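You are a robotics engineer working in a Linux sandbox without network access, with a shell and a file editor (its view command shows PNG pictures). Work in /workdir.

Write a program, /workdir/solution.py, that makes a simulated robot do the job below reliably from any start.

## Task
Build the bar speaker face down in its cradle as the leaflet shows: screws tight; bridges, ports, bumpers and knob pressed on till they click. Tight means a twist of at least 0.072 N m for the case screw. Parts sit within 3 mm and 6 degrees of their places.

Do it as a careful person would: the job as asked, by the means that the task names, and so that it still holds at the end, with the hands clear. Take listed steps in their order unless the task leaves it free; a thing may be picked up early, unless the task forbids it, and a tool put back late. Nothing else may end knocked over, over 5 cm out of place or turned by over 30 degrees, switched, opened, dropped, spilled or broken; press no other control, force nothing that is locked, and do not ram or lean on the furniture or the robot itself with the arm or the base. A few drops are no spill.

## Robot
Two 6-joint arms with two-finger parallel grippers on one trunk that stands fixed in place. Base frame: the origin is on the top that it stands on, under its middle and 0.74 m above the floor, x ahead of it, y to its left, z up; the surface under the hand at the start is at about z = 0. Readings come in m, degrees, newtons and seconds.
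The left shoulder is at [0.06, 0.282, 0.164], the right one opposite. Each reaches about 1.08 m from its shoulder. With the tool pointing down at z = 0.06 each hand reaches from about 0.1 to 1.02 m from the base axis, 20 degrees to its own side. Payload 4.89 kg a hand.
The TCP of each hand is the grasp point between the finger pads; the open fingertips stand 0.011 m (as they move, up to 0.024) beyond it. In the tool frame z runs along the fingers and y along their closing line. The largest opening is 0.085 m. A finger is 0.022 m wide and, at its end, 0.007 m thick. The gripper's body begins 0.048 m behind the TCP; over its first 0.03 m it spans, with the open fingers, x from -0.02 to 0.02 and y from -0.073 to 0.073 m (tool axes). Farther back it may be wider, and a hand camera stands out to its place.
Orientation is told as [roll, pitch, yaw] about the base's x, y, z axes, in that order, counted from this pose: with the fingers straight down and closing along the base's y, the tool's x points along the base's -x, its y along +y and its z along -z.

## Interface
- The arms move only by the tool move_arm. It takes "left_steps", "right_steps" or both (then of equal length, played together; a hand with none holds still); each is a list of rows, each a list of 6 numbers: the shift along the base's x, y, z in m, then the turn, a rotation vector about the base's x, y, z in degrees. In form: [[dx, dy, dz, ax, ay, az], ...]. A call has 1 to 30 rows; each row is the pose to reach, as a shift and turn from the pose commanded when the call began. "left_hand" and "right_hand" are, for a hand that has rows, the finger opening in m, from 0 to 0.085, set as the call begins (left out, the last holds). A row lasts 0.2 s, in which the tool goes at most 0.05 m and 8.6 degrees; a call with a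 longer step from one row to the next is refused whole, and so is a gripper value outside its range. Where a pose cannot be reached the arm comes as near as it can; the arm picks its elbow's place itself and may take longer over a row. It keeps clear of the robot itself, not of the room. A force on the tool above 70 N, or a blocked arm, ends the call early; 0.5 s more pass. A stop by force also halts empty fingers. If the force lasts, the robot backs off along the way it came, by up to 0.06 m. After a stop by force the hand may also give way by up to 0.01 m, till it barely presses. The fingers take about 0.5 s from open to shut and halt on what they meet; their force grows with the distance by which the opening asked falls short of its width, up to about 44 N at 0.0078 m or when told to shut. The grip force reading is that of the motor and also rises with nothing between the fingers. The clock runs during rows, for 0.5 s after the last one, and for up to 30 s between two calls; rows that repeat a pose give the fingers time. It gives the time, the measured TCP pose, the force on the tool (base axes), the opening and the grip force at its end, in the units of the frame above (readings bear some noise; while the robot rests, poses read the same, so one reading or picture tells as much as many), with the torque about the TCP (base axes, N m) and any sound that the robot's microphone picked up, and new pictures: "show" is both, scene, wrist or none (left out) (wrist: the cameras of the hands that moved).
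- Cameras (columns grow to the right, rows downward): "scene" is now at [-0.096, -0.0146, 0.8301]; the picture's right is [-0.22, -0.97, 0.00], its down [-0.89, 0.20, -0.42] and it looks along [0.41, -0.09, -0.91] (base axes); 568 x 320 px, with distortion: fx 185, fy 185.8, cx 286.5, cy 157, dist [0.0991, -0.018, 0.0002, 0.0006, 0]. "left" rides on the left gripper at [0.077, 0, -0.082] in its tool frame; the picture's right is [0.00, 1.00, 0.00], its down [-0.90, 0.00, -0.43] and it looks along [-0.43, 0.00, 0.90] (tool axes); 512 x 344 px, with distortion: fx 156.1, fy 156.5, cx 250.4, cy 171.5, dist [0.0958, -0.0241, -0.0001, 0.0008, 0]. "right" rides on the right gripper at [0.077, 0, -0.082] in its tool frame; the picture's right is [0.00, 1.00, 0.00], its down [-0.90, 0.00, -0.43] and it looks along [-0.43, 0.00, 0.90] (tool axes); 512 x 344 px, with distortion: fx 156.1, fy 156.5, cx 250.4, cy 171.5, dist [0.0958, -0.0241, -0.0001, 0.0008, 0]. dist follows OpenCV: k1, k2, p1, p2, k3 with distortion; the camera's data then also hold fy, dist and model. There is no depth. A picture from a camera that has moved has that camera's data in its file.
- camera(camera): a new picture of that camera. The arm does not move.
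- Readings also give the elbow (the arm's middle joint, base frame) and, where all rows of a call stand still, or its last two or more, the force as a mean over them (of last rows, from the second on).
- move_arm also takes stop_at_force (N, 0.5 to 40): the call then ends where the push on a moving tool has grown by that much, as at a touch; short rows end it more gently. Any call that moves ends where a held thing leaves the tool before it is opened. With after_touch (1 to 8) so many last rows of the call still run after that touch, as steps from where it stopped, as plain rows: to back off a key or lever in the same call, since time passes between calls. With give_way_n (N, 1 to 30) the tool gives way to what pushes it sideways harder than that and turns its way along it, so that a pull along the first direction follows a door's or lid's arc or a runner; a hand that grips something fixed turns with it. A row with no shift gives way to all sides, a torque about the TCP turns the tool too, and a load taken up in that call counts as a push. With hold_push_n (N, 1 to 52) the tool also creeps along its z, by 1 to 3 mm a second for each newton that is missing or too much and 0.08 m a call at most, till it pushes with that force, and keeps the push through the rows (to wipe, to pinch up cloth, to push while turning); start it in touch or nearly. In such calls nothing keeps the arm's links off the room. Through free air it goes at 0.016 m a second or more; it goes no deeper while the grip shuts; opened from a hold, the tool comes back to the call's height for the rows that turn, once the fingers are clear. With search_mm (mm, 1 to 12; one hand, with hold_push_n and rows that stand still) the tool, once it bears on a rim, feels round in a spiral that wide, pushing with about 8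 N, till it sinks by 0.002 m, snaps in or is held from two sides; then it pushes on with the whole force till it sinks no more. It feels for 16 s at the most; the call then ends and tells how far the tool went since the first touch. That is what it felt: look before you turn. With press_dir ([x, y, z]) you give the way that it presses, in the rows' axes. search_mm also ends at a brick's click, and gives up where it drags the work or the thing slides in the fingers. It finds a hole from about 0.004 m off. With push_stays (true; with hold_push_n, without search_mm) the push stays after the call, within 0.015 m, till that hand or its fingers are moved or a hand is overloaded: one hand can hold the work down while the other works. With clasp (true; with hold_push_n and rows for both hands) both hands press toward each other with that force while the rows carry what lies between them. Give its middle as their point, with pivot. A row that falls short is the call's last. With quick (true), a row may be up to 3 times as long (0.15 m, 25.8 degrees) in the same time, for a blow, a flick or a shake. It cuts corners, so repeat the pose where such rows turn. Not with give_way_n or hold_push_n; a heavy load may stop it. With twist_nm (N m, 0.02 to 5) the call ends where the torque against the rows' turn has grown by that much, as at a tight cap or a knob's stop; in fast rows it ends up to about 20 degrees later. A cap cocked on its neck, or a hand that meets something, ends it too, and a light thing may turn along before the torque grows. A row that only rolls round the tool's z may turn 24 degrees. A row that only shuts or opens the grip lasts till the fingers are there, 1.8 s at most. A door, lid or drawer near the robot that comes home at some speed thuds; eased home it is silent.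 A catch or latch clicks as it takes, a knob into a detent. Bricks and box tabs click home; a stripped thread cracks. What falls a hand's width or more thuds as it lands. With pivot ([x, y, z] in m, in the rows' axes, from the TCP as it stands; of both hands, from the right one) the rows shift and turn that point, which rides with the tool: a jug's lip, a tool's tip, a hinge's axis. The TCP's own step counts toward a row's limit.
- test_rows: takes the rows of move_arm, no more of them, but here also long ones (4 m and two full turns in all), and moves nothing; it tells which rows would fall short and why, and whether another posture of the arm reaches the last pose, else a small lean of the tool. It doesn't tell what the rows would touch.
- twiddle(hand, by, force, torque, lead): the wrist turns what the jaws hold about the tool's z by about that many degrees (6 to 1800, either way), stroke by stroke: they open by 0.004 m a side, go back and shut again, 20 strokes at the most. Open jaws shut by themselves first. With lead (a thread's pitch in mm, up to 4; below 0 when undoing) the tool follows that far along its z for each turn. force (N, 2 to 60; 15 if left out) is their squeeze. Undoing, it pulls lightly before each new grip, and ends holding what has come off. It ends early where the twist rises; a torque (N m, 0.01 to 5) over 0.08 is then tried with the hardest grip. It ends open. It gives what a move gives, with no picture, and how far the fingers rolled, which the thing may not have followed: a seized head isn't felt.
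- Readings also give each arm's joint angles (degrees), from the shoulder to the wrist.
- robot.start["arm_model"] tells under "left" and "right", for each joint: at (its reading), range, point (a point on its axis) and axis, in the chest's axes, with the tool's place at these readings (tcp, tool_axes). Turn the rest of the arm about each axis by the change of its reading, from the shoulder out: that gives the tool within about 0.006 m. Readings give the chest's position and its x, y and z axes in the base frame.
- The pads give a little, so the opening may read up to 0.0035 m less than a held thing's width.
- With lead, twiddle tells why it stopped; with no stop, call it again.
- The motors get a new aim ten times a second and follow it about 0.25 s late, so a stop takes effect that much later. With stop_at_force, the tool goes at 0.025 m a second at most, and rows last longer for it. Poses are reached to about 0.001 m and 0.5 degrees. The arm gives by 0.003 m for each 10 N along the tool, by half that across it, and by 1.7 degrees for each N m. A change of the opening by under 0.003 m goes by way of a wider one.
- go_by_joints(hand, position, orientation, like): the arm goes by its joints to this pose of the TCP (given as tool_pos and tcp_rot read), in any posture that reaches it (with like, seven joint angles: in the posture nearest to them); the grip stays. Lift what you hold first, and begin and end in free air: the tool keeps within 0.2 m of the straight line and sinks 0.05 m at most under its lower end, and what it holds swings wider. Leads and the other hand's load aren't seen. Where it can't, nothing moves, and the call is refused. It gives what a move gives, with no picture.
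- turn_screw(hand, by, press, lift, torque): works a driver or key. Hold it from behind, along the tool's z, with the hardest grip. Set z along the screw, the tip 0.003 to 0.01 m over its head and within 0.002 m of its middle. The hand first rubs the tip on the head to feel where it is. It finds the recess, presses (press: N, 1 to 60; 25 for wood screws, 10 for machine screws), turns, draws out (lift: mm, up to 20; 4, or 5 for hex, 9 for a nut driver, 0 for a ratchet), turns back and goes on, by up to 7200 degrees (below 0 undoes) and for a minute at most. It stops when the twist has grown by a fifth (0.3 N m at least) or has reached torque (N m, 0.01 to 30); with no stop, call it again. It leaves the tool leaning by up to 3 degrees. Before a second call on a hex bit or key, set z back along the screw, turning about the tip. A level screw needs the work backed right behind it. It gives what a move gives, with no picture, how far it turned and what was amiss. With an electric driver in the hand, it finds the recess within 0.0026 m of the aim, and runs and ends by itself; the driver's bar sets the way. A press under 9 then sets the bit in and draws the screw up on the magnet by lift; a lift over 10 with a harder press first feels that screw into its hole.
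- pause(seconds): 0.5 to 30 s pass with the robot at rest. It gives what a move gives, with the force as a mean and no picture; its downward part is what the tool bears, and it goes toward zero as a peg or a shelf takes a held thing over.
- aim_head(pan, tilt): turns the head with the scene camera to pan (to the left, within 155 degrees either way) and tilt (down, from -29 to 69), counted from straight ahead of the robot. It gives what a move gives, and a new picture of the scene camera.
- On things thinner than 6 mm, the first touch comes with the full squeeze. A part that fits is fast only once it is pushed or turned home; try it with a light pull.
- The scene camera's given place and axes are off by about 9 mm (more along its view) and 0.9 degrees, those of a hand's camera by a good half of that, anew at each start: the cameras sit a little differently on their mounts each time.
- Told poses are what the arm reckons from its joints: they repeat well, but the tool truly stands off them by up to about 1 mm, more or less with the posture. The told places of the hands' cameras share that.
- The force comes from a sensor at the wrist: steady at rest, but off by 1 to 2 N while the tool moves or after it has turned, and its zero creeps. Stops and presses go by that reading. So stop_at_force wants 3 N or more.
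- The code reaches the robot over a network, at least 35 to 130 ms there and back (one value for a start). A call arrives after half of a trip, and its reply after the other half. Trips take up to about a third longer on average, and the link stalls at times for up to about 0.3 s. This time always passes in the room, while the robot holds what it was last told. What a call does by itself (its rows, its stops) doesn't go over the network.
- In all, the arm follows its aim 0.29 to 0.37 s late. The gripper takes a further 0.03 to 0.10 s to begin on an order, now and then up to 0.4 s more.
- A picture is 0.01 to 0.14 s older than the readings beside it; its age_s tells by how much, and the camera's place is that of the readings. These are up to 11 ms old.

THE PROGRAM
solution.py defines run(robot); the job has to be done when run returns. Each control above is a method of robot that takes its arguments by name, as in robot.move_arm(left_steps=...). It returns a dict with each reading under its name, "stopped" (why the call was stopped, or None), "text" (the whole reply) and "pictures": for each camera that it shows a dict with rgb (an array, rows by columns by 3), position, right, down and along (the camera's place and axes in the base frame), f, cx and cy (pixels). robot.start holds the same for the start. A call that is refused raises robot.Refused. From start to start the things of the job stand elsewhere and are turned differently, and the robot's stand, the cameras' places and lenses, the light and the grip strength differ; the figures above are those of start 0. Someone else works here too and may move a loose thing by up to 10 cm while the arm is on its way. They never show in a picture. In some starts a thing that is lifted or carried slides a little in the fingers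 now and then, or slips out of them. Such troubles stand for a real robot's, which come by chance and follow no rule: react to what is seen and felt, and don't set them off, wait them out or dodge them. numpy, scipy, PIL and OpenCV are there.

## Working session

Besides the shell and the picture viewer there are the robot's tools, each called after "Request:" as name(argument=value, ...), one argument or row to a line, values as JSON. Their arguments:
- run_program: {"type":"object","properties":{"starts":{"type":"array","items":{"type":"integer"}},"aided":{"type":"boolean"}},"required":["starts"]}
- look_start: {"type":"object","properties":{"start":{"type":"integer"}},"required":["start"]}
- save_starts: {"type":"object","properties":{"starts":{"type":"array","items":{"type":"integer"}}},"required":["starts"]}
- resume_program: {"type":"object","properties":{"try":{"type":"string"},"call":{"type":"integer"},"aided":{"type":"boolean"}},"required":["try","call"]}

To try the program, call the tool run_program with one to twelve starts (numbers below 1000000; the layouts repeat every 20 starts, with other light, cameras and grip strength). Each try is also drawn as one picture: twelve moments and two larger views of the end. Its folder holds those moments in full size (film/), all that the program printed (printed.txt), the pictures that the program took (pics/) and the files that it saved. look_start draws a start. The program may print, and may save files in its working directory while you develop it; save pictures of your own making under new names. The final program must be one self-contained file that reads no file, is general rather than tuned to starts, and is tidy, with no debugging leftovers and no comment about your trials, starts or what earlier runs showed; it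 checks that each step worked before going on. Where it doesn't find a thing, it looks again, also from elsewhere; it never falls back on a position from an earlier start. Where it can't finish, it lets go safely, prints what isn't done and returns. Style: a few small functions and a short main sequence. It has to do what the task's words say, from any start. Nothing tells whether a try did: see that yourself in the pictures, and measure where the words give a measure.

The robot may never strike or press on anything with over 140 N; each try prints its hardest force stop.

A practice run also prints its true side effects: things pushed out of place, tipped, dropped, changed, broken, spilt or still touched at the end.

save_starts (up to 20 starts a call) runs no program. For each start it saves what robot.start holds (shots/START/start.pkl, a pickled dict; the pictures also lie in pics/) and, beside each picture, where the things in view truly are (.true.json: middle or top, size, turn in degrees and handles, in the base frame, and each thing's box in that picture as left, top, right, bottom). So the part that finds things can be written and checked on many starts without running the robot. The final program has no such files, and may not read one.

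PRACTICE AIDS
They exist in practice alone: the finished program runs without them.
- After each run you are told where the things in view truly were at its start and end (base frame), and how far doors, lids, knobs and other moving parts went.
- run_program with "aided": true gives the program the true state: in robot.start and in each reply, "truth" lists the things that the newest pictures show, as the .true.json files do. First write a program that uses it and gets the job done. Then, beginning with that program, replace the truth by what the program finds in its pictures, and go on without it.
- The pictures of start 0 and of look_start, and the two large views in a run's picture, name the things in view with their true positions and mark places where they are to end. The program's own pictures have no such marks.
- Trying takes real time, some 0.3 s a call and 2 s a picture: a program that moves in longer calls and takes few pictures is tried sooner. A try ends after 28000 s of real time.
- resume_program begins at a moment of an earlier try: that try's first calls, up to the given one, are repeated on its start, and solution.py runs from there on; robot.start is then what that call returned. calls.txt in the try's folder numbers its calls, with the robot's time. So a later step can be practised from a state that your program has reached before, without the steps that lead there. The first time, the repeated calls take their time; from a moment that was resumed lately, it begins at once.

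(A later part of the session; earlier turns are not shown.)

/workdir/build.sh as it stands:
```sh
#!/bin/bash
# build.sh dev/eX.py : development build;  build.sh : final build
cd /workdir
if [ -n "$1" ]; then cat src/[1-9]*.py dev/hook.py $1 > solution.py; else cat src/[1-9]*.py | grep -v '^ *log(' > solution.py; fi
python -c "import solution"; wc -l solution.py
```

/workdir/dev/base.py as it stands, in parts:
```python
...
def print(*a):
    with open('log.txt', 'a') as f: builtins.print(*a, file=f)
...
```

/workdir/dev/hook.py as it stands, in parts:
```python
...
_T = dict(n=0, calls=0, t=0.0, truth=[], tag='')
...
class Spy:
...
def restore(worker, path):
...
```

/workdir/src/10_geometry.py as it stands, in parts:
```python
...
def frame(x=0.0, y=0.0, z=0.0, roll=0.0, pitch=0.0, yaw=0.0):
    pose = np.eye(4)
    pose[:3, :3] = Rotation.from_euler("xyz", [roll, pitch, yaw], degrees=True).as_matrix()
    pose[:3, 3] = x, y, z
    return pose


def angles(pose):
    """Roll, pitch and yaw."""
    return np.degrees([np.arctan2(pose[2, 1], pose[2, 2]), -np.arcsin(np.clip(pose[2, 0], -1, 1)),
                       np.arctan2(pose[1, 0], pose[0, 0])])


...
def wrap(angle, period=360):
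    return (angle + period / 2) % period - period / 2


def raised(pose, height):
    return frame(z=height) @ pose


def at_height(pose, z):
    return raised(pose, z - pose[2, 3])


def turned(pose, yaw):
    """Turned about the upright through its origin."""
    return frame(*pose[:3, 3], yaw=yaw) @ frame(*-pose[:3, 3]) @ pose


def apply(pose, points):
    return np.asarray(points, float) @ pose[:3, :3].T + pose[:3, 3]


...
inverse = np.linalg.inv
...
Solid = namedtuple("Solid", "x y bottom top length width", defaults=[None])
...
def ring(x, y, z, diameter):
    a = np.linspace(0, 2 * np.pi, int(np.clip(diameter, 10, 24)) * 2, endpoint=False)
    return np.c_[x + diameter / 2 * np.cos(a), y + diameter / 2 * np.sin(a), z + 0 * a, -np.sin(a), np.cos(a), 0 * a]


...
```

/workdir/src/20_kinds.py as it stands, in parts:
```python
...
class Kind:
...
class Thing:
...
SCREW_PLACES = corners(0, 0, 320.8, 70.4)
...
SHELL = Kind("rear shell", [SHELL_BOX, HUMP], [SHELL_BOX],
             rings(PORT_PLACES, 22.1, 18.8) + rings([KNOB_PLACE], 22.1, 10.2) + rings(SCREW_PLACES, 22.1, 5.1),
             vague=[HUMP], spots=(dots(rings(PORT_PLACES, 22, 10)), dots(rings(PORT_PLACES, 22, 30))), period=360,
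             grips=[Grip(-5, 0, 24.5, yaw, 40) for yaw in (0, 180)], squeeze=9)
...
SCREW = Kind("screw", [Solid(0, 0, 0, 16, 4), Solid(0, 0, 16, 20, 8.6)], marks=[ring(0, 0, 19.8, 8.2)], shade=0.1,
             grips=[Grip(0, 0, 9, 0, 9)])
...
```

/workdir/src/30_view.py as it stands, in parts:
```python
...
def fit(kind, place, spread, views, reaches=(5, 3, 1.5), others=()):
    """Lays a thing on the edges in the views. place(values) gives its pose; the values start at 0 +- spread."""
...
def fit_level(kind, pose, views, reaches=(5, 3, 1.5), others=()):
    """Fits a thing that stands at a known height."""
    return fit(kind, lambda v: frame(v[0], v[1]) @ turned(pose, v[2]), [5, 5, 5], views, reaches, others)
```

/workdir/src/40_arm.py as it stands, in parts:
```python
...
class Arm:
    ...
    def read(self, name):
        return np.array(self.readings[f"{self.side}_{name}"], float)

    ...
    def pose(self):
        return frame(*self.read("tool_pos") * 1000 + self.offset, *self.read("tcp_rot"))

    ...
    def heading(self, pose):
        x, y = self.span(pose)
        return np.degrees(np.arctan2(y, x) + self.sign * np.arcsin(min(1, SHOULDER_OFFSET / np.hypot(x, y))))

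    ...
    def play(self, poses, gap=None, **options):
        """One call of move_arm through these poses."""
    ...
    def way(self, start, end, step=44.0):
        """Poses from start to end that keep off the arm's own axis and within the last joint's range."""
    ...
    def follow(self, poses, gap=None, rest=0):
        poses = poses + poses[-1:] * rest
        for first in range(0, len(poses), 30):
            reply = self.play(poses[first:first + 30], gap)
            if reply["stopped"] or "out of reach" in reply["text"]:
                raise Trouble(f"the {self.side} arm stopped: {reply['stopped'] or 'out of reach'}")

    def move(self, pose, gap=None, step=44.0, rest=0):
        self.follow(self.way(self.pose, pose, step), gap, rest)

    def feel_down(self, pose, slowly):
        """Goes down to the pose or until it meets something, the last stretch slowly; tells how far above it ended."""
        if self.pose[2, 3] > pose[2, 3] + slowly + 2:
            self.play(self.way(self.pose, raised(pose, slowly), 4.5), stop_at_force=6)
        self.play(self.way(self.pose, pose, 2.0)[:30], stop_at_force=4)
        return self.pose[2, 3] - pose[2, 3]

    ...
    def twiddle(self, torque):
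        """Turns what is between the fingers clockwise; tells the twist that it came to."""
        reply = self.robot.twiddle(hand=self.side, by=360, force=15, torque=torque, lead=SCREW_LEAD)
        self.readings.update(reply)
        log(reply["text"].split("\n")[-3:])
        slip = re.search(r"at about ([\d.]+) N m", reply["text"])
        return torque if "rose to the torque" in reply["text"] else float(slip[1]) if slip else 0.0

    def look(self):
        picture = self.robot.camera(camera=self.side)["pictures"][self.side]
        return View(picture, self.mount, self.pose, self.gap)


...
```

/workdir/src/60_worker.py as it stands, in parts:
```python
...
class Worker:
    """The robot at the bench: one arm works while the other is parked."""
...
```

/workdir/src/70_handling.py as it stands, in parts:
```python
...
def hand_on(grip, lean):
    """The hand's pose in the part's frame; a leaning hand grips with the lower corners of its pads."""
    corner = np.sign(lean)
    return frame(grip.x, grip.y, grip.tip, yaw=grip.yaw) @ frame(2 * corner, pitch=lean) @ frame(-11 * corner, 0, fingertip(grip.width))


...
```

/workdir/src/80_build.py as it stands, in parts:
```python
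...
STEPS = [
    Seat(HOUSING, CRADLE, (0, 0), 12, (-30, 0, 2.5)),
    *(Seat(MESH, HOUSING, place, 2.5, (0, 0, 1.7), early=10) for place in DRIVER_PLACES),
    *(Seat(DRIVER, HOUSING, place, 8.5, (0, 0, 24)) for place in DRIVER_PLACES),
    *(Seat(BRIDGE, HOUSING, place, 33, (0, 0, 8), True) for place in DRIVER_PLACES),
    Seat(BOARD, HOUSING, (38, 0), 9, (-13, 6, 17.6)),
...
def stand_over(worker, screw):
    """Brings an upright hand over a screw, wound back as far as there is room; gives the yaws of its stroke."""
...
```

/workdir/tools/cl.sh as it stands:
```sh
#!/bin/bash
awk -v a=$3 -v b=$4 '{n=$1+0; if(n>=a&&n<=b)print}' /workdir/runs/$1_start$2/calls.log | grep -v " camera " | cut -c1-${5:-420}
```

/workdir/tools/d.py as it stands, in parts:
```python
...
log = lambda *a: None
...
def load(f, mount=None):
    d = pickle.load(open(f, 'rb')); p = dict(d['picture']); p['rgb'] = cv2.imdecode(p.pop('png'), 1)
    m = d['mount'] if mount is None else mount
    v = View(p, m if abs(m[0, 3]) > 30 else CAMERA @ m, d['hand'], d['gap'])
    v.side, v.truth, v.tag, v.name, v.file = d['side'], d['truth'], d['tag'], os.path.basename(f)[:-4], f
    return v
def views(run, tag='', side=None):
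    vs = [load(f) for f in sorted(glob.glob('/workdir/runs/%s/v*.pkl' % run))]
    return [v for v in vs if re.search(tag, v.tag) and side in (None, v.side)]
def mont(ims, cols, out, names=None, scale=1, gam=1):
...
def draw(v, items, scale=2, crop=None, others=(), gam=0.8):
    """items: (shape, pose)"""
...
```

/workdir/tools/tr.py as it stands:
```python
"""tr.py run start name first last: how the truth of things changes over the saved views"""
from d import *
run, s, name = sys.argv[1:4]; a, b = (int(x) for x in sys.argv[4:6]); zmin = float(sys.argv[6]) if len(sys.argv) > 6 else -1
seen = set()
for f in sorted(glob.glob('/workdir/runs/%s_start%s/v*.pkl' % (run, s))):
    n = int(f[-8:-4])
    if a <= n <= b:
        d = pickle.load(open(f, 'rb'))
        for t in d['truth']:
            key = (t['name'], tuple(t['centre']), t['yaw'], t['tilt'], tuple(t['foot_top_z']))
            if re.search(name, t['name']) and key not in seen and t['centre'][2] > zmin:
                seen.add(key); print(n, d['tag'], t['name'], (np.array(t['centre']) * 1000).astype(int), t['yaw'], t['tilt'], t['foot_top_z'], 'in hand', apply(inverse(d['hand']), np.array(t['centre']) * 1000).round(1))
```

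View /workdir/v/a.png

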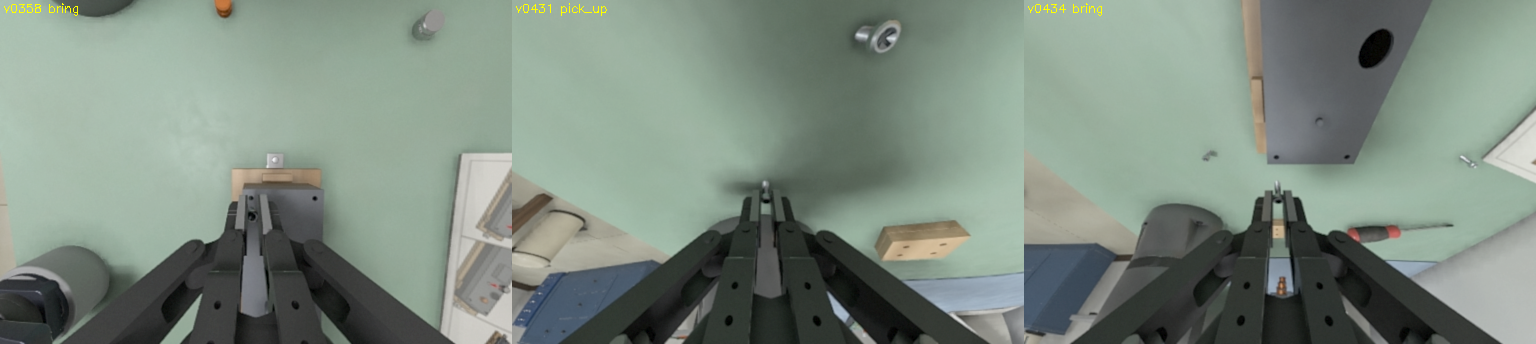

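```bash
cd /workdir/tools && ./cl.sh 018 13 387 407 250 | sed 's/tighten<insist//; s/mean force[^|]*|//' | cut -c1-150; echo;  ./cl.sh 018 0 505 523 250 | sed 's/tighten<insist//; s/mean force[^|]*|//' | grep -v "0.016}" | cut -c1-150; python tr.py 018 0 housing 120 178; python tr.py 018 0 bridge 284 303
```

```text
387 561.9 r  grip<tighten {'steps': 2, 'hand': 0.016} [0.2564,0.1299,0.1115]|[-0.1,-0.3,-150.7]|F[0.0,0.0,0.1]|M[0.01,0.01,0.0]|gap0.016|G0.2
388 563.6 r  feel_down<tighten {'steps': 5, 'stop_at_force': 6} [0.2567,0.1301,0.0898]|[-0.1,-0.3,-150.7]|F[0.0,-0.1,0.1]|M[0.01,0.01,0.0]|gap0.016|G0
389 565.7 r  feel_down<tighten {'steps': 7, 'stop_at_force': 4} [0.2565,0.13,0.0818]|[0.0,-0.3,-150.7]|F[0.1,0.1,1.2]|M[-0.01,-0.02,0.0]|gap0.016|G0.5
390 566.6 r   {'steps': 1} [0.2563,0.1289,0.0831]|[0.1,0.2,-151.2]|F[0.0,0.3,-0.1]|M[-0.04,-0.01,0.0]|gap0.016|G0.1
391 570.5 r   {'steps': 15, 'hand': 0.0} [0.2562,0.1303,0.0823]|[-0.4,0.0,-95.0]|F[3.6,-3.6,0.6]|M[0.51,0.46,0.08]|gap0.0088|G24.5
392 574.2 r   {'steps': 15, 'hand': 0.016} [0.2569,0.1293,0.0833]|[-0.1,-0.1,-150.8]|F[0.1,0.0,-0.3]|M[0.02,0.02,-0.02]|gap0.016|G0.1
393 577.9 r   {'steps': 15, 'hand': 0.0} [0.2562,0.1297,0.0823]|[0.3,0.2,-94.8]|F[3.7,-0.7,0.4]|M[0.5,0.54,0.1]|gap0.0088|G24.7
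394 581.8 r   {'steps': 15, 'hand': 0.016} [0.2571,0.1293,0.0825]|[0.0,-0.3,-151.0]|F[-0.1,0.7,-0.1]|M[-0.1,-0.03,0.0]|gap0.0156|G0.1
395 586.4 r   {'steps': 15, 'hand': 0.0} [0.2559,0.1297,0.0833]|[0.0,0.1,-94.8]|F[3.9,-4.3,-0.1]|M[0.58,0.5,0.07]|gap0.0088|G24.8
396 591.0 r   {'steps': 15, 'hand': 0.016} [0.2571,0.1298,0.0825]|[-0.3,0.0,-151.3]|F[0.2,-0.2,-0.1]|M[0.04,0.01,0.0]|gap0.016|G0.1
397 594.7 r   {'steps': 15, 'hand': 0.0} [0.2559,0.1303,0.0823]|[0.1,0.1,-94.8]|F[2.7,0.4,0.4]|M[0.58,0.42,0.09]|gap0.0088|G24.5
398 598.5 r   {'steps': 15, 'hand': 0.016} [0.2564,0.1286,0.0833]|[0.4,-0.2,-150.8]|F[0.0,0.1,-0.1]|M[-0.02,-0.01,-0.01]|gap0.016|G0.0
399 602.2 r   {'steps': 15, 'hand': 0.0} [0.2564,0.1304,0.0828]|[-0.4,0.2,-95.2]|F[1.5,-0.8,0.6]|M[0.54,0.43,0.06]|gap0.0088|G25.0
400 605.9 r   {'steps': 15, 'hand': 0.016} [0.2566,0.1289,0.0823]|[-0.1,-0.2,-150.9]|F[0.2,-0.1,-0.2]|M[0.01,0.01,0.0]|gap0.0156|G0.1
401 609.7 r   {'steps': 15, 'hand': 0.0} [0.2561,0.1301,0.0821]|[0.3,0.1,-94.9]|F[1.8,-3.1,0.7]|M[0.5,0.52,0.1]|gap0.0088|G24.9
402 613.4 r   {'steps': 15, 'hand': 0.016} [0.2575,0.1292,0.0834]|[0.2,-0.1,-150.9]|F[0.0,0.1,-0.3]|M[-0.02,-0.01,-0.01]|gap0.0156|G0.1
403 617.1 r   {'steps': 15, 'hand': 0.0} [0.2563,0.1301,0.0829]|[-0.3,0.0,-94.8]|F[3.8,-1.4,0.6]|M[0.53,0.4,0.08]|gap0.0088|G24.9
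404 620.8 r   {'steps': 15, 'hand': 0.016} [0.2564,0.129,0.0826]|[0.0,-0.1,-151.0]|F[0.1,0.2,0.0]|M[-0.03,0.0,-0.01]|gap0.0156|G0.0
405 625.5 r   {'steps': 15, 'hand': 0.0} [0.2562,0.1292,0.0826]|[0.1,0.0,-94.7]|F[3.2,-3.9,0.5]|M[0.5,0.41,0.1]|gap0.0088|G24.6
406 630.1 r   {'steps': 15, 'hand': 0.016} [0.2572,0.1304,0.0834]|[0.2,0.1,-151.5]|F[-0.1,-0.1,-0.2]|M[0.01,-0.02,-0.01]|gap0.0156|G0.0
407 631.8 r   {'steps': 15, 'hand': 0.0} [0.2567,0.1292,0.0856]|[-0.5,0.1,170.2]|F[0.0,0.0,0.7]|M[0.0,0.04,0.06]|gap0.0|G20.6|stopped in row 6 (right 

506 788.3 r  feel_down<tighten {'steps': 5, 'stop_at_force': 6} [0.2573,0.0788,0.0898]|[-0.1,0.5,-154.2]|F[-0.3,0.2,0.0]|M[-0.02,-0.04,0.01]|gap0.016|
507 790.1 r  feel_down<tighten {'steps': 7, 'stop_at_force': 4} [0.2571,0.0789,0.083]|[-0.1,0.5,-154.2]|F[0.2,0.0,0.6]|M[0.0,0.01,0.0]|gap0.016|G0.1|s
508 791.1 r   {'steps': 1} [0.2571,0.0782,0.0839]|[0.0,-0.2,-153.7]|F[0.5,-0.3,0.0]|M[0.04,0.08,-0.01]|gap0.016|G0.1
509 795.2 r   {'steps': 15, 'hand': 0.0} [0.2566,0.0795,0.0836]|[-0.3,0.1,-98.2]|F[9.6,13.0,-10.6]|M[-1.0,2.05,0.02]|gap0.0088|G44.1
511 802.8 r   {'steps': 15, 'hand': 0.0} [0.2567,0.0804,0.0835]|[-0.3,0.4,-98.3]|F[12.2,14.9,-10.5]|M[-0.79,2.04,0.0]|gap0.0088|G43.3
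513 810.5 r   {'steps': 15, 'hand': 0.0} [0.2564,0.0791,0.0835]|[-0.3,0.2,-97.7]|F[9.8,15.4,-11.4]|M[-0.79,2.12,0.01]|gap0.0088|G43.5
515 818.1 r   {'steps': 15, 'hand': 0.0} [0.2566,0.0796,0.0838]|[-0.4,0.3,-97.9]|F[12.4,11.3,-10.6]|M[-0.97,2.09,0.01]|gap0.0088|G44.3
517 825.9 r   {'steps': 15, 'hand': 0.0} [0.2565,0.08,0.0836]|[-0.3,0.4,-98.1]|F[11.8,11.1,-10.8]|M[-0.88,2.06,0.04]|gap0.0088|G43.4
519 833.5 r   {'steps': 15, 'hand': 0.0} [0.2562,0.0801,0.084]|[-0.3,0.2,-98.3]|F[12.2,15.4,-10.8]|M[-0.84,1.92,0.02]|gap0.0088|G43.5
521 841.1 r   {'steps': 15, 'hand': 0.0} [0.2564,0.0797,0.083]|[0.0,0.0,-97.7]|F[11.4,11.6,-11.0]|M[-0.92,2.05,0.02]|gap0.0088|G43.4
523 847.7 r   {'steps': 15, 'hand': 0.0} [0.2575,0.0786,0.0865]|[-0.1,-0.1,68.9]|F[3.4,1.5,-2.0]|M[-0.16,0.51,0.0]|gap0.0|G31.0|stopped in row 10 (rig
123 pick_up front housing [ 426 -100   22] -91.0 0 [0.0, 0.043] in hand [-0.4 43.3 -9.6]
126 bring front housing [289 -79  72] -90.0 1 [0.049, 0.095] in hand [ -1.1  42.7 -16.6]
150 bring front housing [289 -79  71] -90.0 1 [0.048, 0.095] in hand [ -0.7  42.5 -17.6]
164 look_again front housing [426 -99  22] -91.0 0 [0.0, 0.043] in hand [  -0.1   42.5 -103.3]
174 bring front housing [289 -79  78] -90.0 0 [0.056, 0.1] in hand [ -1.1  42.5 -11.5]
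286 look_again driver bridge [288 344   4] 59.0 0 [0.0, 0.008] in hand [  -1.7    1.1 -120.9]
286 look_again driver bridge [584 211   4] -16.0 0 [0.0, 0.008] in hand [  35.7 -321.2 -121.6]
297 look_again driver bridge [234 368   4] 33.0 0 [0.0, 0.008] in hand [  -8.2   58.1 -121.2]
```

```bash
cd /workdir/tools && cat > t20.py <<'EOF'
from d import *
for lean in (20, -18): print(lean, apply(inverse(hand_on(SCREW.grips[0], lean)), (0, 0, 10)))
HOLE = Kind('hole', [Solid(0, 0, -5, 0, 5)], marks=[ring(0, 0, 0, 5.1)])
out = []
for run in ['018_start0', '018_start5', '018_start13', '012_start0', '012_start1', '012_start2', '012_start5', '012_start6', '012_start7']:
    for v in views(run, 'look_again|bring|pick_up|locate|refine'):
        for t in v.truth:
            if t['name'] == 'rear shell' and t['tilt'] == 0 and t['foot_top_z'][0] < 0.04:
                z = 0 if t['foot_top_z'][0] < 0.01 else 35.4
                p = frame(*np.array(t['centre'][:2]) * 1000, z, yaw=t['yaw'])
                if np.linalg.norm(v.eye - p[:3, 3]) > 330: continue
                f = fit(SHELL, lambda a: p @ frame(a[0], a[1], a[3], a[4], a[5], a[2]), [3, 3, 2, 2, 0.5, 0.5], [v])
                if f.support < 0.8 or f.count < 100: continue
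                for x, y in SCREW_PLACES:
                    h = f.pose @ frame(x, y, 22.1)
                    if np.linalg.norm(v.eye - h[:3, 3]) < 260:
                        g = fit(HOLE, lambda a: h @ frame(*a), [3, 3], [v], (2, 1.5, 1.5))
                        if g.support > 0.7 and g.count > 18: out.append(np.r_[abs(x + g.values[0]), abs(y + g.values[1]), f.values[3], z])
out = np.array(out); print(len(out), np.median(out, 0), out.std(0))
print(np.median(out[out[:, 3] > 0], 0), np.median(out[out[:, 3] == 0], 0))
# truth of built-in screws
res = set()
for f in glob.glob('/workdir/runs/0[01][0-9]_*/v*.pkl'):
    tr = pickle.load(open(f, 'rb')).get('truth') or []
    sh = [t for t in tr if t['name'] in ('rear shell',) and abs(t['centre'][2] - 0.055) < 0.002]
    for s in sh:
        for t in tr:
            if t['name'] == 'case screw' and 0.045 < t['centre'][2] < 0.06: res.add((f.split('/')[3], s['yaw'], tuple((np.array(t['centre']) * 1000 - np.array(s['centre']) * 1000).round().tolist())))
print(sorted(res))
EOF
python t20.py
```

```text
20 [  8.78   0.   -24.04]
-18 [ -8.79   0.   -23.97]
4 [160.38  35.28   0.53  35.4 ] [0.07 0.06 0.68 0.  ]
[160.38  35.28   0.53  35.4 ] [nan nan nan nan]
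[('011_start3', -90.0, (-35.0, 160.0, 2.0)), ('012_start1', -90.0, (-35.0, 160.0, 2.0)), ('012_start1', -90.0, (-34.0, 161.0, -3.0)), ('012_start1', -90.0, (-33.0, 161.0, -3.0)), ('012_start1', -90.0, (-33.0, 162.0, -1.0)), ('012_start7', -90.0, (-35.0, 160.0, -1.0)), ('012_start7', -90.0, (-35.0, 161.0, -3.0)), ('012_start7', -90.0, (-34.0, 161.0, -3.0)), ('012_start7', -90.0, (-34.0, 161.0, 2.0)), ('018_start5', -90.0, (-37.0, 161.0, -3.0)), ('018_start5', -90.0, (-36.0, 161.0, -3.0))]
numpy/_core/fromnumeric.py:3860: RuntimeWarning: Mean of empty slice.
  return _methods._mean(a, axis=axis, dtype=dtype,
numpy/_core/_methods.py:136: RuntimeWarning: invalid value encountered in divide
  ret = um.true_divide(
```

```bash
cd /workdir/tools && grep calibrated ../runs/018_start5/log.txt && cat > /tmp/t.py <<'EOF'
from d import *
v = load('/workdir/runs/018_start5/v0434.pkl')
st = pickle.load(open('/workdir/runs/018_start5/state_417.pk', 'rb'))
st2 = pickle.load(open('/workdir/runs/018_start5/state_345.pk', 'rb'))
for s in (st2, st):
    for n, p in s['built']:
        if n in ('cradle', 'front housing', 'rear shell', 'screw'): print(n, p[:3, 3], angles(p))
shell = [p for n, p in st['built'] if n == 'rear shell'][0]
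sc = v.hand @ inverse(hand_on(SCREW.grips[0], -18))
f = fit_level(SHELL, shell, [v], others=[Thing(SCREW, sc)])
print(f.pose[:3, 3], angles(f.pose), apply(f.pose, [(x, y, 22) for x, y in SCREW_PLACES]), sc[:3, 3], st['arms'][1][1])
print([(t['name'], t['centre'], t['yaw']) for t in v.truth])
mont([draw(v, [(SHELL, f.pose), (SCREW, sc)], 5, ((280, -170, 58), 70)), draw(v, [], 5, ((280, -170, 58), 70))], 2, 'a')
EOF
PYTHONPATH=. python /tmp/t.py
```

```text
[36 59s] calibrated right [-2.04 -2.16  1.55 -0.13  0.28  0.08 -1.99 -2.16  0.03] 0.9951613
[91 130s] calibrated left [-2.81  1.84 -1.8   0.32  0.12  0.19  1.99 -2.16 -0.08] 0.9919743Traceback (most recent call last):
  File "/tmp/t.py", line 1, in <module>
    from d import *
  File "/workdir/tools/d.py", line 3, in <module>
    import numpy as np, cv2
ModuleNotFoundError: No module named 'cv2'
```

```bash
cd /workdir/tools && cp /tmp/t.py tt.py && python tt.py
```

```text
cradle [289.84 -30.01   0.  ] [  0.    -0.   -89.97]
front housing [290.23 -29.77  12.  ] [  0.    -0.   -89.94]
rear shell [290.23 -29.77  35.4 ] [  0.    -0.   -89.94]
cradle [289.84 -30.01   0.  ] [  0.    -0.   -89.97]
front housing [290.23 -29.77  12.  ] [  0.    -0.   -89.94]
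rear shell [289.79 -29.72  35.4 ] [  0.    -0.   -89.94]
screw [254.42 130.64  46.9 ] [  0.    -0.   -89.94]
[290.2  -30.12  35.4 ] [  0.    -0.   -90.48] [[ 256.35  130.57   57.4 ]
 [ 253.66 -190.22   57.4 ]
 [ 324.05 -190.81   57.4 ]
 [ 326.75  129.98   57.4 ]] [ 254.45 -189.76   91.69] [ 0.01 -0.02  0.  ]
[('front housing', [0.289, -0.029, 0.034], -90.0), ('steel mesh disc', [0.29, -0.141, 0.018], -58.0), ('bar driver', [0.289, -0.141, 0.033], 4.0), ('steel mesh disc', [0.289, 0.083, 0.018], 135.0), ('bar driver', [0.29, 0.083, 0.033], -148.0), ('blue cell pack', [0.29, 0.0, 0.025], 90.0), ('sound board', [0.289, -0.068, 0.045], -90.0), ('rear shell', [0.29, -0.03, 0.055], -90.0), ('driver bridge', [0.289, -0.141, 0.05], 90.0), ('driver bridge', [0.29, 0.083, 0.05], -90.0), ('case screw', [0.254, 0.131, 0.052], 127.0), ('case screw', [0.16, -0.223, 0.01], 33.0), ('case screw', [0.508, -0.237, 0.01], -115.0), ('case screw', [0.254, -0.191, 0.102], 29.0), ('bass port', [0.31, 0.428, 0.011], -130.0), ('rubber bumper', [0.22, 0.359, 0.006], -104.0)]
```

View /workdir/v/a.png

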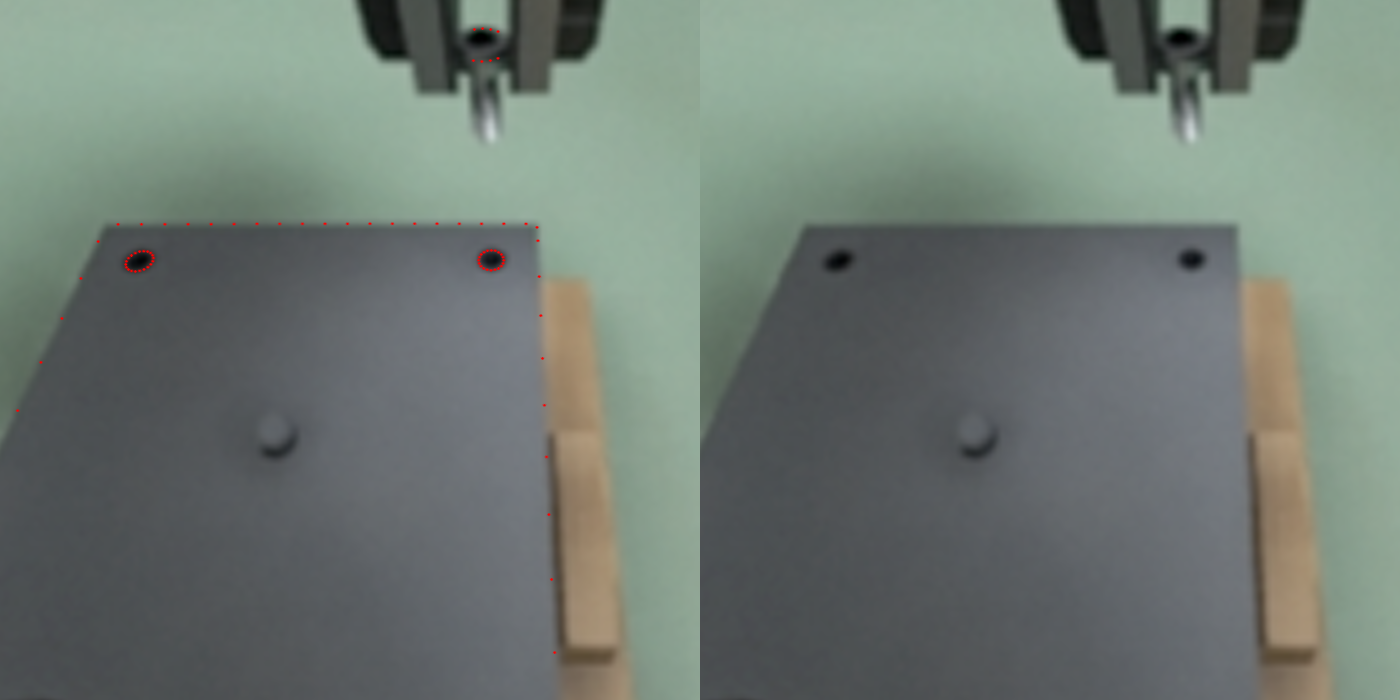

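```bash
cd /workdir/tools && cat > sl.py <<'EOF'
"""sl.py runs: how held parts moved between pick-up and seat (aided runs)"""
from d import *
for run in sorted(r for a in sys.argv[1:] for r in glob.glob('/workdir/runs/%s_*' % a)):
    last, n, out = None, 0, []
    for f in sorted(glob.glob(run + '/v*.pkl')):
        d = pickle.load(open(f, 'rb'))
        if not d.get('truth') or d['tag'] not in ('pick_up', 'bring', 'carry'): continue
        ts = [(apply(inverse(d['hand']), np.array(t['centre']) * 1000), t) for t in d['truth']]
        p, t = min(ts, key=lambda x: np.linalg.norm((x[0] - (0, 0, -17)) * (1, 0.4, 1.5)))
        if d['tag'] == 'pick_up': last = p, t, d['hand']
        elif last and last[1]['name'] == t['name']:
            n += 1; dy = wrap(t['yaw'] - angles(d['hand'])[2] - last[1]['yaw'] + angles(last[2])[2])
            if np.linalg.norm(p - last[0]) > 2.6 or t['tilt'] > 2 or abs(dy) > 3: out.append('%s %s %s tilt %d yaw %.0f' % (f[-8:-4], t['name'], (p - last[0]).round(1), t['tilt'], dy))
            last = None
    lost = re.findall(r'LOST (.*)', open(run + '/log.txt').read())
    print(run[14:], n, out, lost)
EOF
python sl.py 012 014 017 018
```

```text
012_start0 0 [] []
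012_start1 0 [] []
012_start2 0 [] []
012_start5 0 [] []
012_start6 0 [] []
012_start7 0 [] []
014_start0 2 [] []
014_start13 6 [] []
014_start2 2 [] []
014_start5 2 [] []
014_start6 2 [] []
014_start7 2 [] ['mesh disc [302.6 311.3 125.4] 46.4', 'mesh disc [293.69 504.37  53.6 ] 44.3', 'mesh disc [351.29 387.97 125.8 ] 46.1']
017_start0 2 [] []
017_start13 3 [] []
017_start2 3 [] []
017_start5 3 [] []
017_start6 3 [] []
017_start7 3 [] []
018_start0 13 ['0126 front housing [-0.7 -0.6 -7.1] tilt 1 yaw -0', '0150 front housing [-0.3 -0.9 -7.5] tilt 1 yaw 0', '0466 rear shell [ 0.5 -0.2 -3.9] tilt 0 yaw 0'] []
018_start13 11 [] []
018_start5 12 [] []
```

```bash
cd /workdir && tools/cl.sh 018 5 411 413 330; sed -n '383,386p' runs/018_start13/calls.txt | cut -c1-150; cat > dev/e15.py <<'EOF'

def screw_truth(arm):
    p = arm.pose; arm.move(raised(p, 25) @ frame(x=15)); arm.look(); arm.move(raised(p, 10)); arm.move(p)
    return [(t['centre'], t['yaw'], t['tilt'], t['foot_top_z']) for t in _T['truth'] if t['name'] == 'case screw' and t['centre'][2] > 0.04]
def run(robot):
    try:
        worker = Worker(Spy(robot)); d = restore(worker, STATE); seat = STEPS[d['step']]
        shell = next(t for t in worker.bench.built if t.kind is seat.host)
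        arm = worker.arm
        spot = frame(*apply(shell.pose, (*seat.place, 0))[:2], arm.pose[2, 3]); spot = turned(spot, arm.heading(spot))
        arm.move(spot); arm.grip(16)
        arm.feel_down(at_height(spot, 77), 12)
        grip = raised(at_height(spot, arm.pose[2, 3]), 0.7)
        log('grip', grip[:3, 3], angles(grip), screw_truth(arm))
        def tw(by, force, torque, lead=0.05):
            arm.move(grip)
            r = arm.robot.twiddle(hand=arm.side, by=by, force=force, torque=torque, lead=lead); arm.readings.update(r)
            log(by, force, torque, [l for l in r['text'].split('\n') if re.match('fingers|strokes|stopped|heard', l)], (arm.pose - grip)[:3, 3], angles(arm.pose), arm.gap, screw_truth(arm))
            return r['stopped']
        for i in range(10):
            if tw(720 if i < 2 else 360, 60, 0.09): break
        for t in (0.075, 0.1, 0.12, 0.15, 0.2, 0.3): tw(60, 60, t)
    except Exception: log('CRASH', traceback.format_exc())
EOF
echo "STATE='/workdir/runs/018_start13/state_384.pk'" >> dev/e15.py; ./build.sh dev/e15.py
```

```text
411 650.6 r  probe_torque<tighten {'steps': 15} [0.2548,0.1304,0.0831]|[0.0,0.0,-150.7]|F[-0.2,-0.4,-0.4]|M[0.05,-0.03,0.01]|gap0.0163|G0.2
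412 688.8 r twiddle twiddle<tighten {'hand': 'right', 'by': 360, 'force': 15, 'torque': 0.09, 'lead': 0.7} [0.2542,0.1307,0.0822]|[-0.5,-0.2,51.7]|F[-0.3,1.5,0.9]|mean force: [-0.27,1.5,1.06]|M[-0.16,-0.01,-0.05]|gap0.0147|G0.0|fingers rolled: 301.0|strokes: 5|stopped: the twist at the wrist rose to the torque asked for
413 689.7 r  tighten<insist {'steps': 1} [0.2541,0.1308,0.0964]|[-0.5,-0.3,51.7]|F[-0.4,1.2,0.5]|M[-0.12,-0.02,-0.06]|gap0.0147|G0.0
383 558.0 s move_arm
384 559.0 s move_arm
385 559.0 s test_rows
386 560.6 s move_arm
1433 solution.py
```

Request:
resume_program(
  try="018_start13",
  call=384,
  aided=true,
)

```text
start 13: the program ran to its end; ended at 764 s after 56 calls; force stops 0; side effects: none; picture: runs/019_start13/film.png
truly, at the start (base frame, m): front housing middle [0.44, -0.03, 0.022], turned -90.0 degrees; steel mesh disc middle [0.378, 0.229, 0.003], turned 87.0 degrees; bar driver middle [0.273, 0.226, 0.012], turned -125.0 degrees; steel mesh disc middle [0.23, 0.479, 0.003], turned 24.0 degrees; bar driver middle [0.128, 0.276, 0.012], turned -100.0 degrees; blue cell pack middle [0.409, 0.446, 0.01], turned -28.0 degrees; sound board middle [0.387, 0.343, 0.024], turned 158.0 degrees; rear shell middle [0.439, -0.326, 0.019], turned 4.0 degrees; driver bridge middle [0.456, 0.247, 0.004], turned -96.0 degrees; driver bridge middle [0.635, 0.358, 0.004], turned -155.0 degrees; case screw middle [0.352, -0.532, 0.01], turned 173.0 degrees; case screw middle [0.218, -0.517, 0.01], turned 37.0 degrees; bass port middle [0.065, 0.087, 0.011], turned -43.0 degrees; rubber bumper middle [0.576, 0.229, 0.006], turned -107.0 degrees; bass port middle [0.253, 0.371, 0.011], turned 173.0 degrees; rubber bumper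 middle [0.543, 0.297, 0.006], turned 124.0 degrees
truly, at the end (base frame, m): front housing middle [0.29, -0.03, 0.034], turned -90.0 degrees; steel mesh disc middle [0.29, 0.082, 0.018], turned 12.0 degrees; bar driver middle [0.291, 0.082, 0.033], turned 159.0 degrees; steel mesh disc middle [0.289, -0.142, 0.018], turned -60.0 degrees; blue cell pack middle [0.291, 0.0, 0.025], turned -91.0 degrees; sound board middle [0.29, -0.068, 0.045], turned -90.0 degrees; rear shell middle [0.289, -0.031, 0.055], turned -90.0 degrees; driver bridge middle [0.291, 0.082, 0.05], turned -90.0 degrees; driver bridge middle [0.289, -0.142, 0.05], turned 90.0 degrees; case screw middle [0.256, 0.13, 0.054], turned 102.0 degrees; bass port middle [0.065, 0.087, 0.011], turned -43.0 degrees; rubber bumper middle [0.576, 0.229, 0.006], turned -107.0 degrees; bass port middle [0.253, 0.371, 0.011], turned 173.0 degrees; rubber bumper middle [0.543, 0.297, 0.006], turned 124.0 degrees; ribbed knob middle [0.65, 0.245, 0.008], turned 180.0 degrees; leaflet middle [0.629, -0.03, 0.133], turned -90.0 degrees
```

```bash
cd /workdir; cat runs/019_start13/log.txt | sed 's/  */ /g'; grep twiddle runs/019_start13/calls.log | head -3 | cut -c1-330
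```

```text
[392 571s] grip [256.47 129.59 82.6 ] [ 0. -0. 57.06] [([0.256, 0.13, 0.057], -96.0, 0, [0.047, 0.067])]
[398 639s] 720 60 0.09 ['fingers rolled: 548.0', 'strokes: 8'] [-1.87 -0.49 -0.9 ] [ 0. -0. 36.3] 14.8 [([0.255, 0.13, 0.056], 64.0, 0, [0.046, 0.066])]
[404 685s] 720 60 0.09 ['fingers rolled: 279.0', 'strokes: 6', 'stopped: the twist at the wrist rose to the torque asked for'] [-1.17 0.21 -0.7 ] [ 0. -0. 42.7] 14.8 [([0.256, 0.131, 0.055], 111.0, 0, [0.045, 0.065])]
[410 706s] 60 60 0.07 ['fingers rolled: 60.0', 'strokes: 2'] [-0.47 0.31 -0.5 ] [ 0. -0. 34.8] 14.8 [([0.256, 0.13, 0.055], 42.0, 0, [0.045, 0.065])]
[416 718s] 60 60 0.1 ['fingers rolled: 60.0', 'strokes: 1'] [ 0.43 0.11 -0.3 ] [ 0. 0. -3.1] 14.8 [([0.256, 0.13, 0.055], -18.0, 0, [0.045, 0.065])]
[422 730s] 60 60 0.12 ['fingers rolled: 60.0', 'strokes: 1'] [ 0.03 0.11 -0.2 ] [-0.1 0.1 -2.9] 14.8 [([0.256, 0.13, 0.054], -78.0, 0, [0.044, 0.064])]
[428 741s] 60 60 0.15 ['fingers rolled: 60.0', 'strokes: 1'] [0.23 0.11 0. ] [-0.1 -0. -3. ] 15.2 [([0.256, 0.13, 0.054], -138.0, 0, [0.044, 0.064])]
[434 752s] 60 60 0.2 ['fingers rolled: 60.0', 'strokes: 1'] [-0.07 0.11 -0.3 ] [-0.3 -0.1 -3.3] 14.8 [([0.256, 0.13, 0.054], 162.0, 0, [0.044, 0.064])]
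[440 764s] 60 60 0.3 ['fingers rolled: 60.0', 'strokes: 1'] [0.13 0.81 0.6 ] [ 0. 0.1 -2.9] 14.8 [([0.256, 0.13, 0.054], 102.0, 0, [0.044, 0.064])]
394 636.2 r twiddle tw<run {'hand': 'right', 'by': 720, 'force': 60, 'torque': 0.09, 'lead': 0.05} [0.2546,0.1291,0.0817]|[0.0,0.0,36.3]|F[0.6,-0.6,0.1]|mean force: [0.43,-0.73,0.01]|M[0.09,0.05,-0.01]|gap0.0148|G0.0|fingers rolled: 548.0|strokes: 8
400 682.0 r twiddle tw<run {'hand': 'right', 'by': 720, 'force': 60, 'torque': 0.09, 'lead': 0.05} [0.2553,0.1298,0.0819]|[0.0,0.0,42.7]|F[0.4,-0.7,-0.2]|mean force: [0.32,-0.54,-0.16]|M[0.1,0.03,0.0]|gap0.0148|G0.0|fingers rolled: 279.0|strokes: 6|stopped: the twist at the wrist rose to the torque asked for
406 703.3 r twiddle tw<run {'hand': 'right', 'by': 60, 'force': 60, 'torque': 0.075, 'lead': 0.05} [0.256,0.1299,0.0821]|[0.0,0.0,34.8]|F[0.3,-0.9,-0.3]|mean force: [0.38,-0.85,-0.22]|M[0.11,0.04,0.0]|gap0.0148|G0.1|fingers rolled: 60.0|strokes: 2
```

```bash
cd /workdir && cat > dev/e16.py <<'EOF'

def screw_truth(arm):
    p = arm.pose; arm.move(raised(p, 10)); arm.move(raised(p, 25) @ frame(x=15)); arm.look(); arm.move(raised(p, 10)); arm.move(p)
    return [(t['yaw'], t['foot_top_z'][1]) for t in _T['truth'] if t['name'] == 'case screw' and t['centre'][2] > 0.04]
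def run(robot):
    try:
        worker = Worker(Spy(robot)); d = restore(worker, STATE); seat = STEPS[d['step']]
        shell = next(t for t in worker.bench.built if t.kind is seat.host)
        yaws = stand_over(worker, shell.pose @ frame(*seat.place, seat.z))
        arm = worker.arm
        arm.grip(16)
        arm.feel_down(raised(arm.pose, -34), 12)
        hole = np.r_[apply(shell.pose, (*seat.place, 0))[:2], arm.pose[2, 3]]
        arc = [frame(*hole + (0, 0, 0.4), yaw=yaw) for yaw in yaws]
        arm.move(arc[0])
        def tests(thrs, gap=0, step=1.5, n=6):
            out = []
            for thr in thrs:
                arm.move(arc[0], 16); arm.grip(gap); p = arm.pose; m0 = arm.read('moment')[2]
                try:
                    r = arm.play([turned(p, -step * k) for k in range(1, n + 1)], twist_nm=thr)
                    out.append('%.3f:%s/%.1f/M%.2f/z%.1f' % (thr, 'STOP' if r['stopped'] else '-', wrap(angles(p)[2] - angles(arm.pose)[2]), arm.read('moment')[2] - m0, arm.pose[2, 3] - hole[2]))
                except Trouble: out.append('cam')
                arm.grip(16)
            log(gap, step, out)
        tests((0.02, 0.02, 0.03), 16)
        tests((0.02, 0.03, 0.04, 0.05, 0.06))
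        for i in range(10):
            try: arm.follow(arc[:1] * 2 + arc, 0)
            except Trouble as t: log('cam', angles(arm.pose)[2])
            arm.grip(16); arm.follow(arm.way(arm.pose, arc[0])[::-2][::-1])
            if i > 4 or i == 0: log(i, screw_truth(arm))
        tests((0.05, 0.06, 0.07, 0.08, 0.09, 0.10, 0.11, 0.12, 0.14)); log(screw_truth(arm))
        tests((0.07, 0.08, 0.09, 0.10, 0.11, 0.12, 0.14), 0, 5, 3); log(screw_truth(arm))
        tests((0.05, 0.06, 0.07, 0.08, 0.09), 4); log(screw_truth(arm))
    except Exception: log('CRASH', traceback.format_exc())
STATE='/workdir/runs/018_start13/state_384.pk'
EOF
./build.sh dev/e16.py
```

```text
1446 solution.py
```

Request:
resume_program(
  try="018_start13",
  call=384,
  aided=true,
)

```text
start 13: the program ran to its end; ended at 857 s after 197 calls; force stops 0; side effects: none; picture: runs/020_start13/film.png
truly, at the start (base frame, m): front housing middle [0.44, -0.03, 0.022], turned -90.0 degrees; steel mesh disc middle [0.378, 0.229, 0.003], turned 87.0 degrees; bar driver middle [0.273, 0.226, 0.012], turned -125.0 degrees; steel mesh disc middle [0.23, 0.479, 0.003], turned 24.0 degrees; bar driver middle [0.128, 0.276, 0.012], turned -100.0 degrees; blue cell pack middle [0.409, 0.446, 0.01], turned -28.0 degrees; sound board middle [0.387, 0.343, 0.024], turned 158.0 degrees; rear shell middle [0.439, -0.326, 0.019], turned 4.0 degrees; driver bridge middle [0.456, 0.247, 0.004], turned -96.0 degrees; driver bridge middle [0.635, 0.358, 0.004], turned -155.0 degrees; case screw middle [0.352, -0.532, 0.01], turned 173.0 degrees; case screw middle [0.218, -0.517, 0.01], turned 37.0 degrees; bass port middle [0.065, 0.087, 0.011], turned -43.0 degrees; rubber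 bumper middle [0.576, 0.229, 0.006], turned -107.0 degrees; bass port middle [0.253, 0.371, 0.011], turned 173.0 degrees; rubber bumper middle [0.543, 0.297, 0.006], turned 124.0 degrees
truly, at the end (base frame, m): front housing middle [0.29, -0.03, 0.034], turned -90.0 degrees; bar driver middle [0.29, -0.142, 0.033], turned -84.0 degrees; blue cell pack middle [0.29, -0.001, 0.025], turned -90.0 degrees; sound board middle [0.29, -0.069, 0.045], turned -90.0 degrees; rear shell middle [0.289, -0.031, 0.055], turned -90.0 degrees; case screw middle [0.255, 0.13, 0.052], turned -124.0 degrees; case screw middle [0.175, -0.366, 0.01], turned 143.0 degrees; bass port middle [0.065, 0.087, 0.011], turned -43.0 degrees; bass port middle [0.253, 0.371, 0.011], turned 173.0 degrees; ribbed knob middle [0.65, 0.245, 0.008], turned 180.0 degrees; leaflet middle [0.629, -0.03, 0.133], turned -90.0 degrees
```

```bash
cd /workdir; cat runs/020_start13/log.txt | sed "s/  */ /g; s/'//g"; grep -c heard runs/020_start13/calls.log
```

```text
[402 582s] 16 1.5 [0.020:-/8.9/M0.00/z0.7, 0.020:-/9.0/M0.01/z0.8, 0.030:-/9.2/M-0.01/z0.4]
[422 611s] 0 1.5 [0.020:-/9.2/M-0.01/z0.3, 0.030:-/8.7/M0.03/z0.1, 0.040:-/8.9/M0.00/z0.0, 0.050:-/8.8/M0.02/z0.8, 0.060:-/8.9/M-0.01/z0.6]
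[430 625s] 0 [(-76.0, 0.066)]
[450 679s] 5 [(-152.0, 0.063)]
[458 693s] 6 [(-94.0, 0.062)]
[459 695s] cam 153.0
[466 702s] 7 [(-104.0, 0.062)]
[474 716s] 8 [(-115.0, 0.062)]
[482 729s] 9 [(-116.0, 0.062)]
[518 777s] 0 1.5 [0.050:STOP/0.3/M-0.02/z0.5, 0.060:STOP/0.2/M-0.02/z0.5, 0.070:STOP/0.3/M-0.01/z0.5, 0.080:STOP/0.4/M0.00/z0.4, 0.090:STOP/0.8/M-0.01/z0.4, 0.100:-/8.9/M0.05/z0.3, 0.110:-/9.1/M0.08/z0.2, 0.120:-/8.9/M0.08/z0.9, 0.140:-/9.1/M0.06/z0.6]
[523 780s] [(-121.0, 0.062)]
[551 818s] 0 5 [0.070:STOP/1.4/M-0.04/z0.7, 0.080:STOP/5.8/M-0.03/z0.6, 0.090:-/15.2/M0.06/z0.4, 0.100:-/15.0/M0.05/z0.3, 0.110:-/15.1/M0.04/z0.2, 0.120:-/14.8/M0.05/z1.2, 0.140:-/15.0/M0.04/z0.2]
[556 822s] [(-123.0, 0.062)]
[576 853s] 4 1.5 [0.050:STOP/3.2/M-0.01/z0.2, 0.060:-/9.0/M0.03/z0.2, 0.070:-/8.8/M0.06/z0.1, 0.080:-/8.8/M0.04/z0.8, 0.090:-/9.1/M0.04/z0.4]
[581 857s] [(-124.0, 0.062)]
0
```

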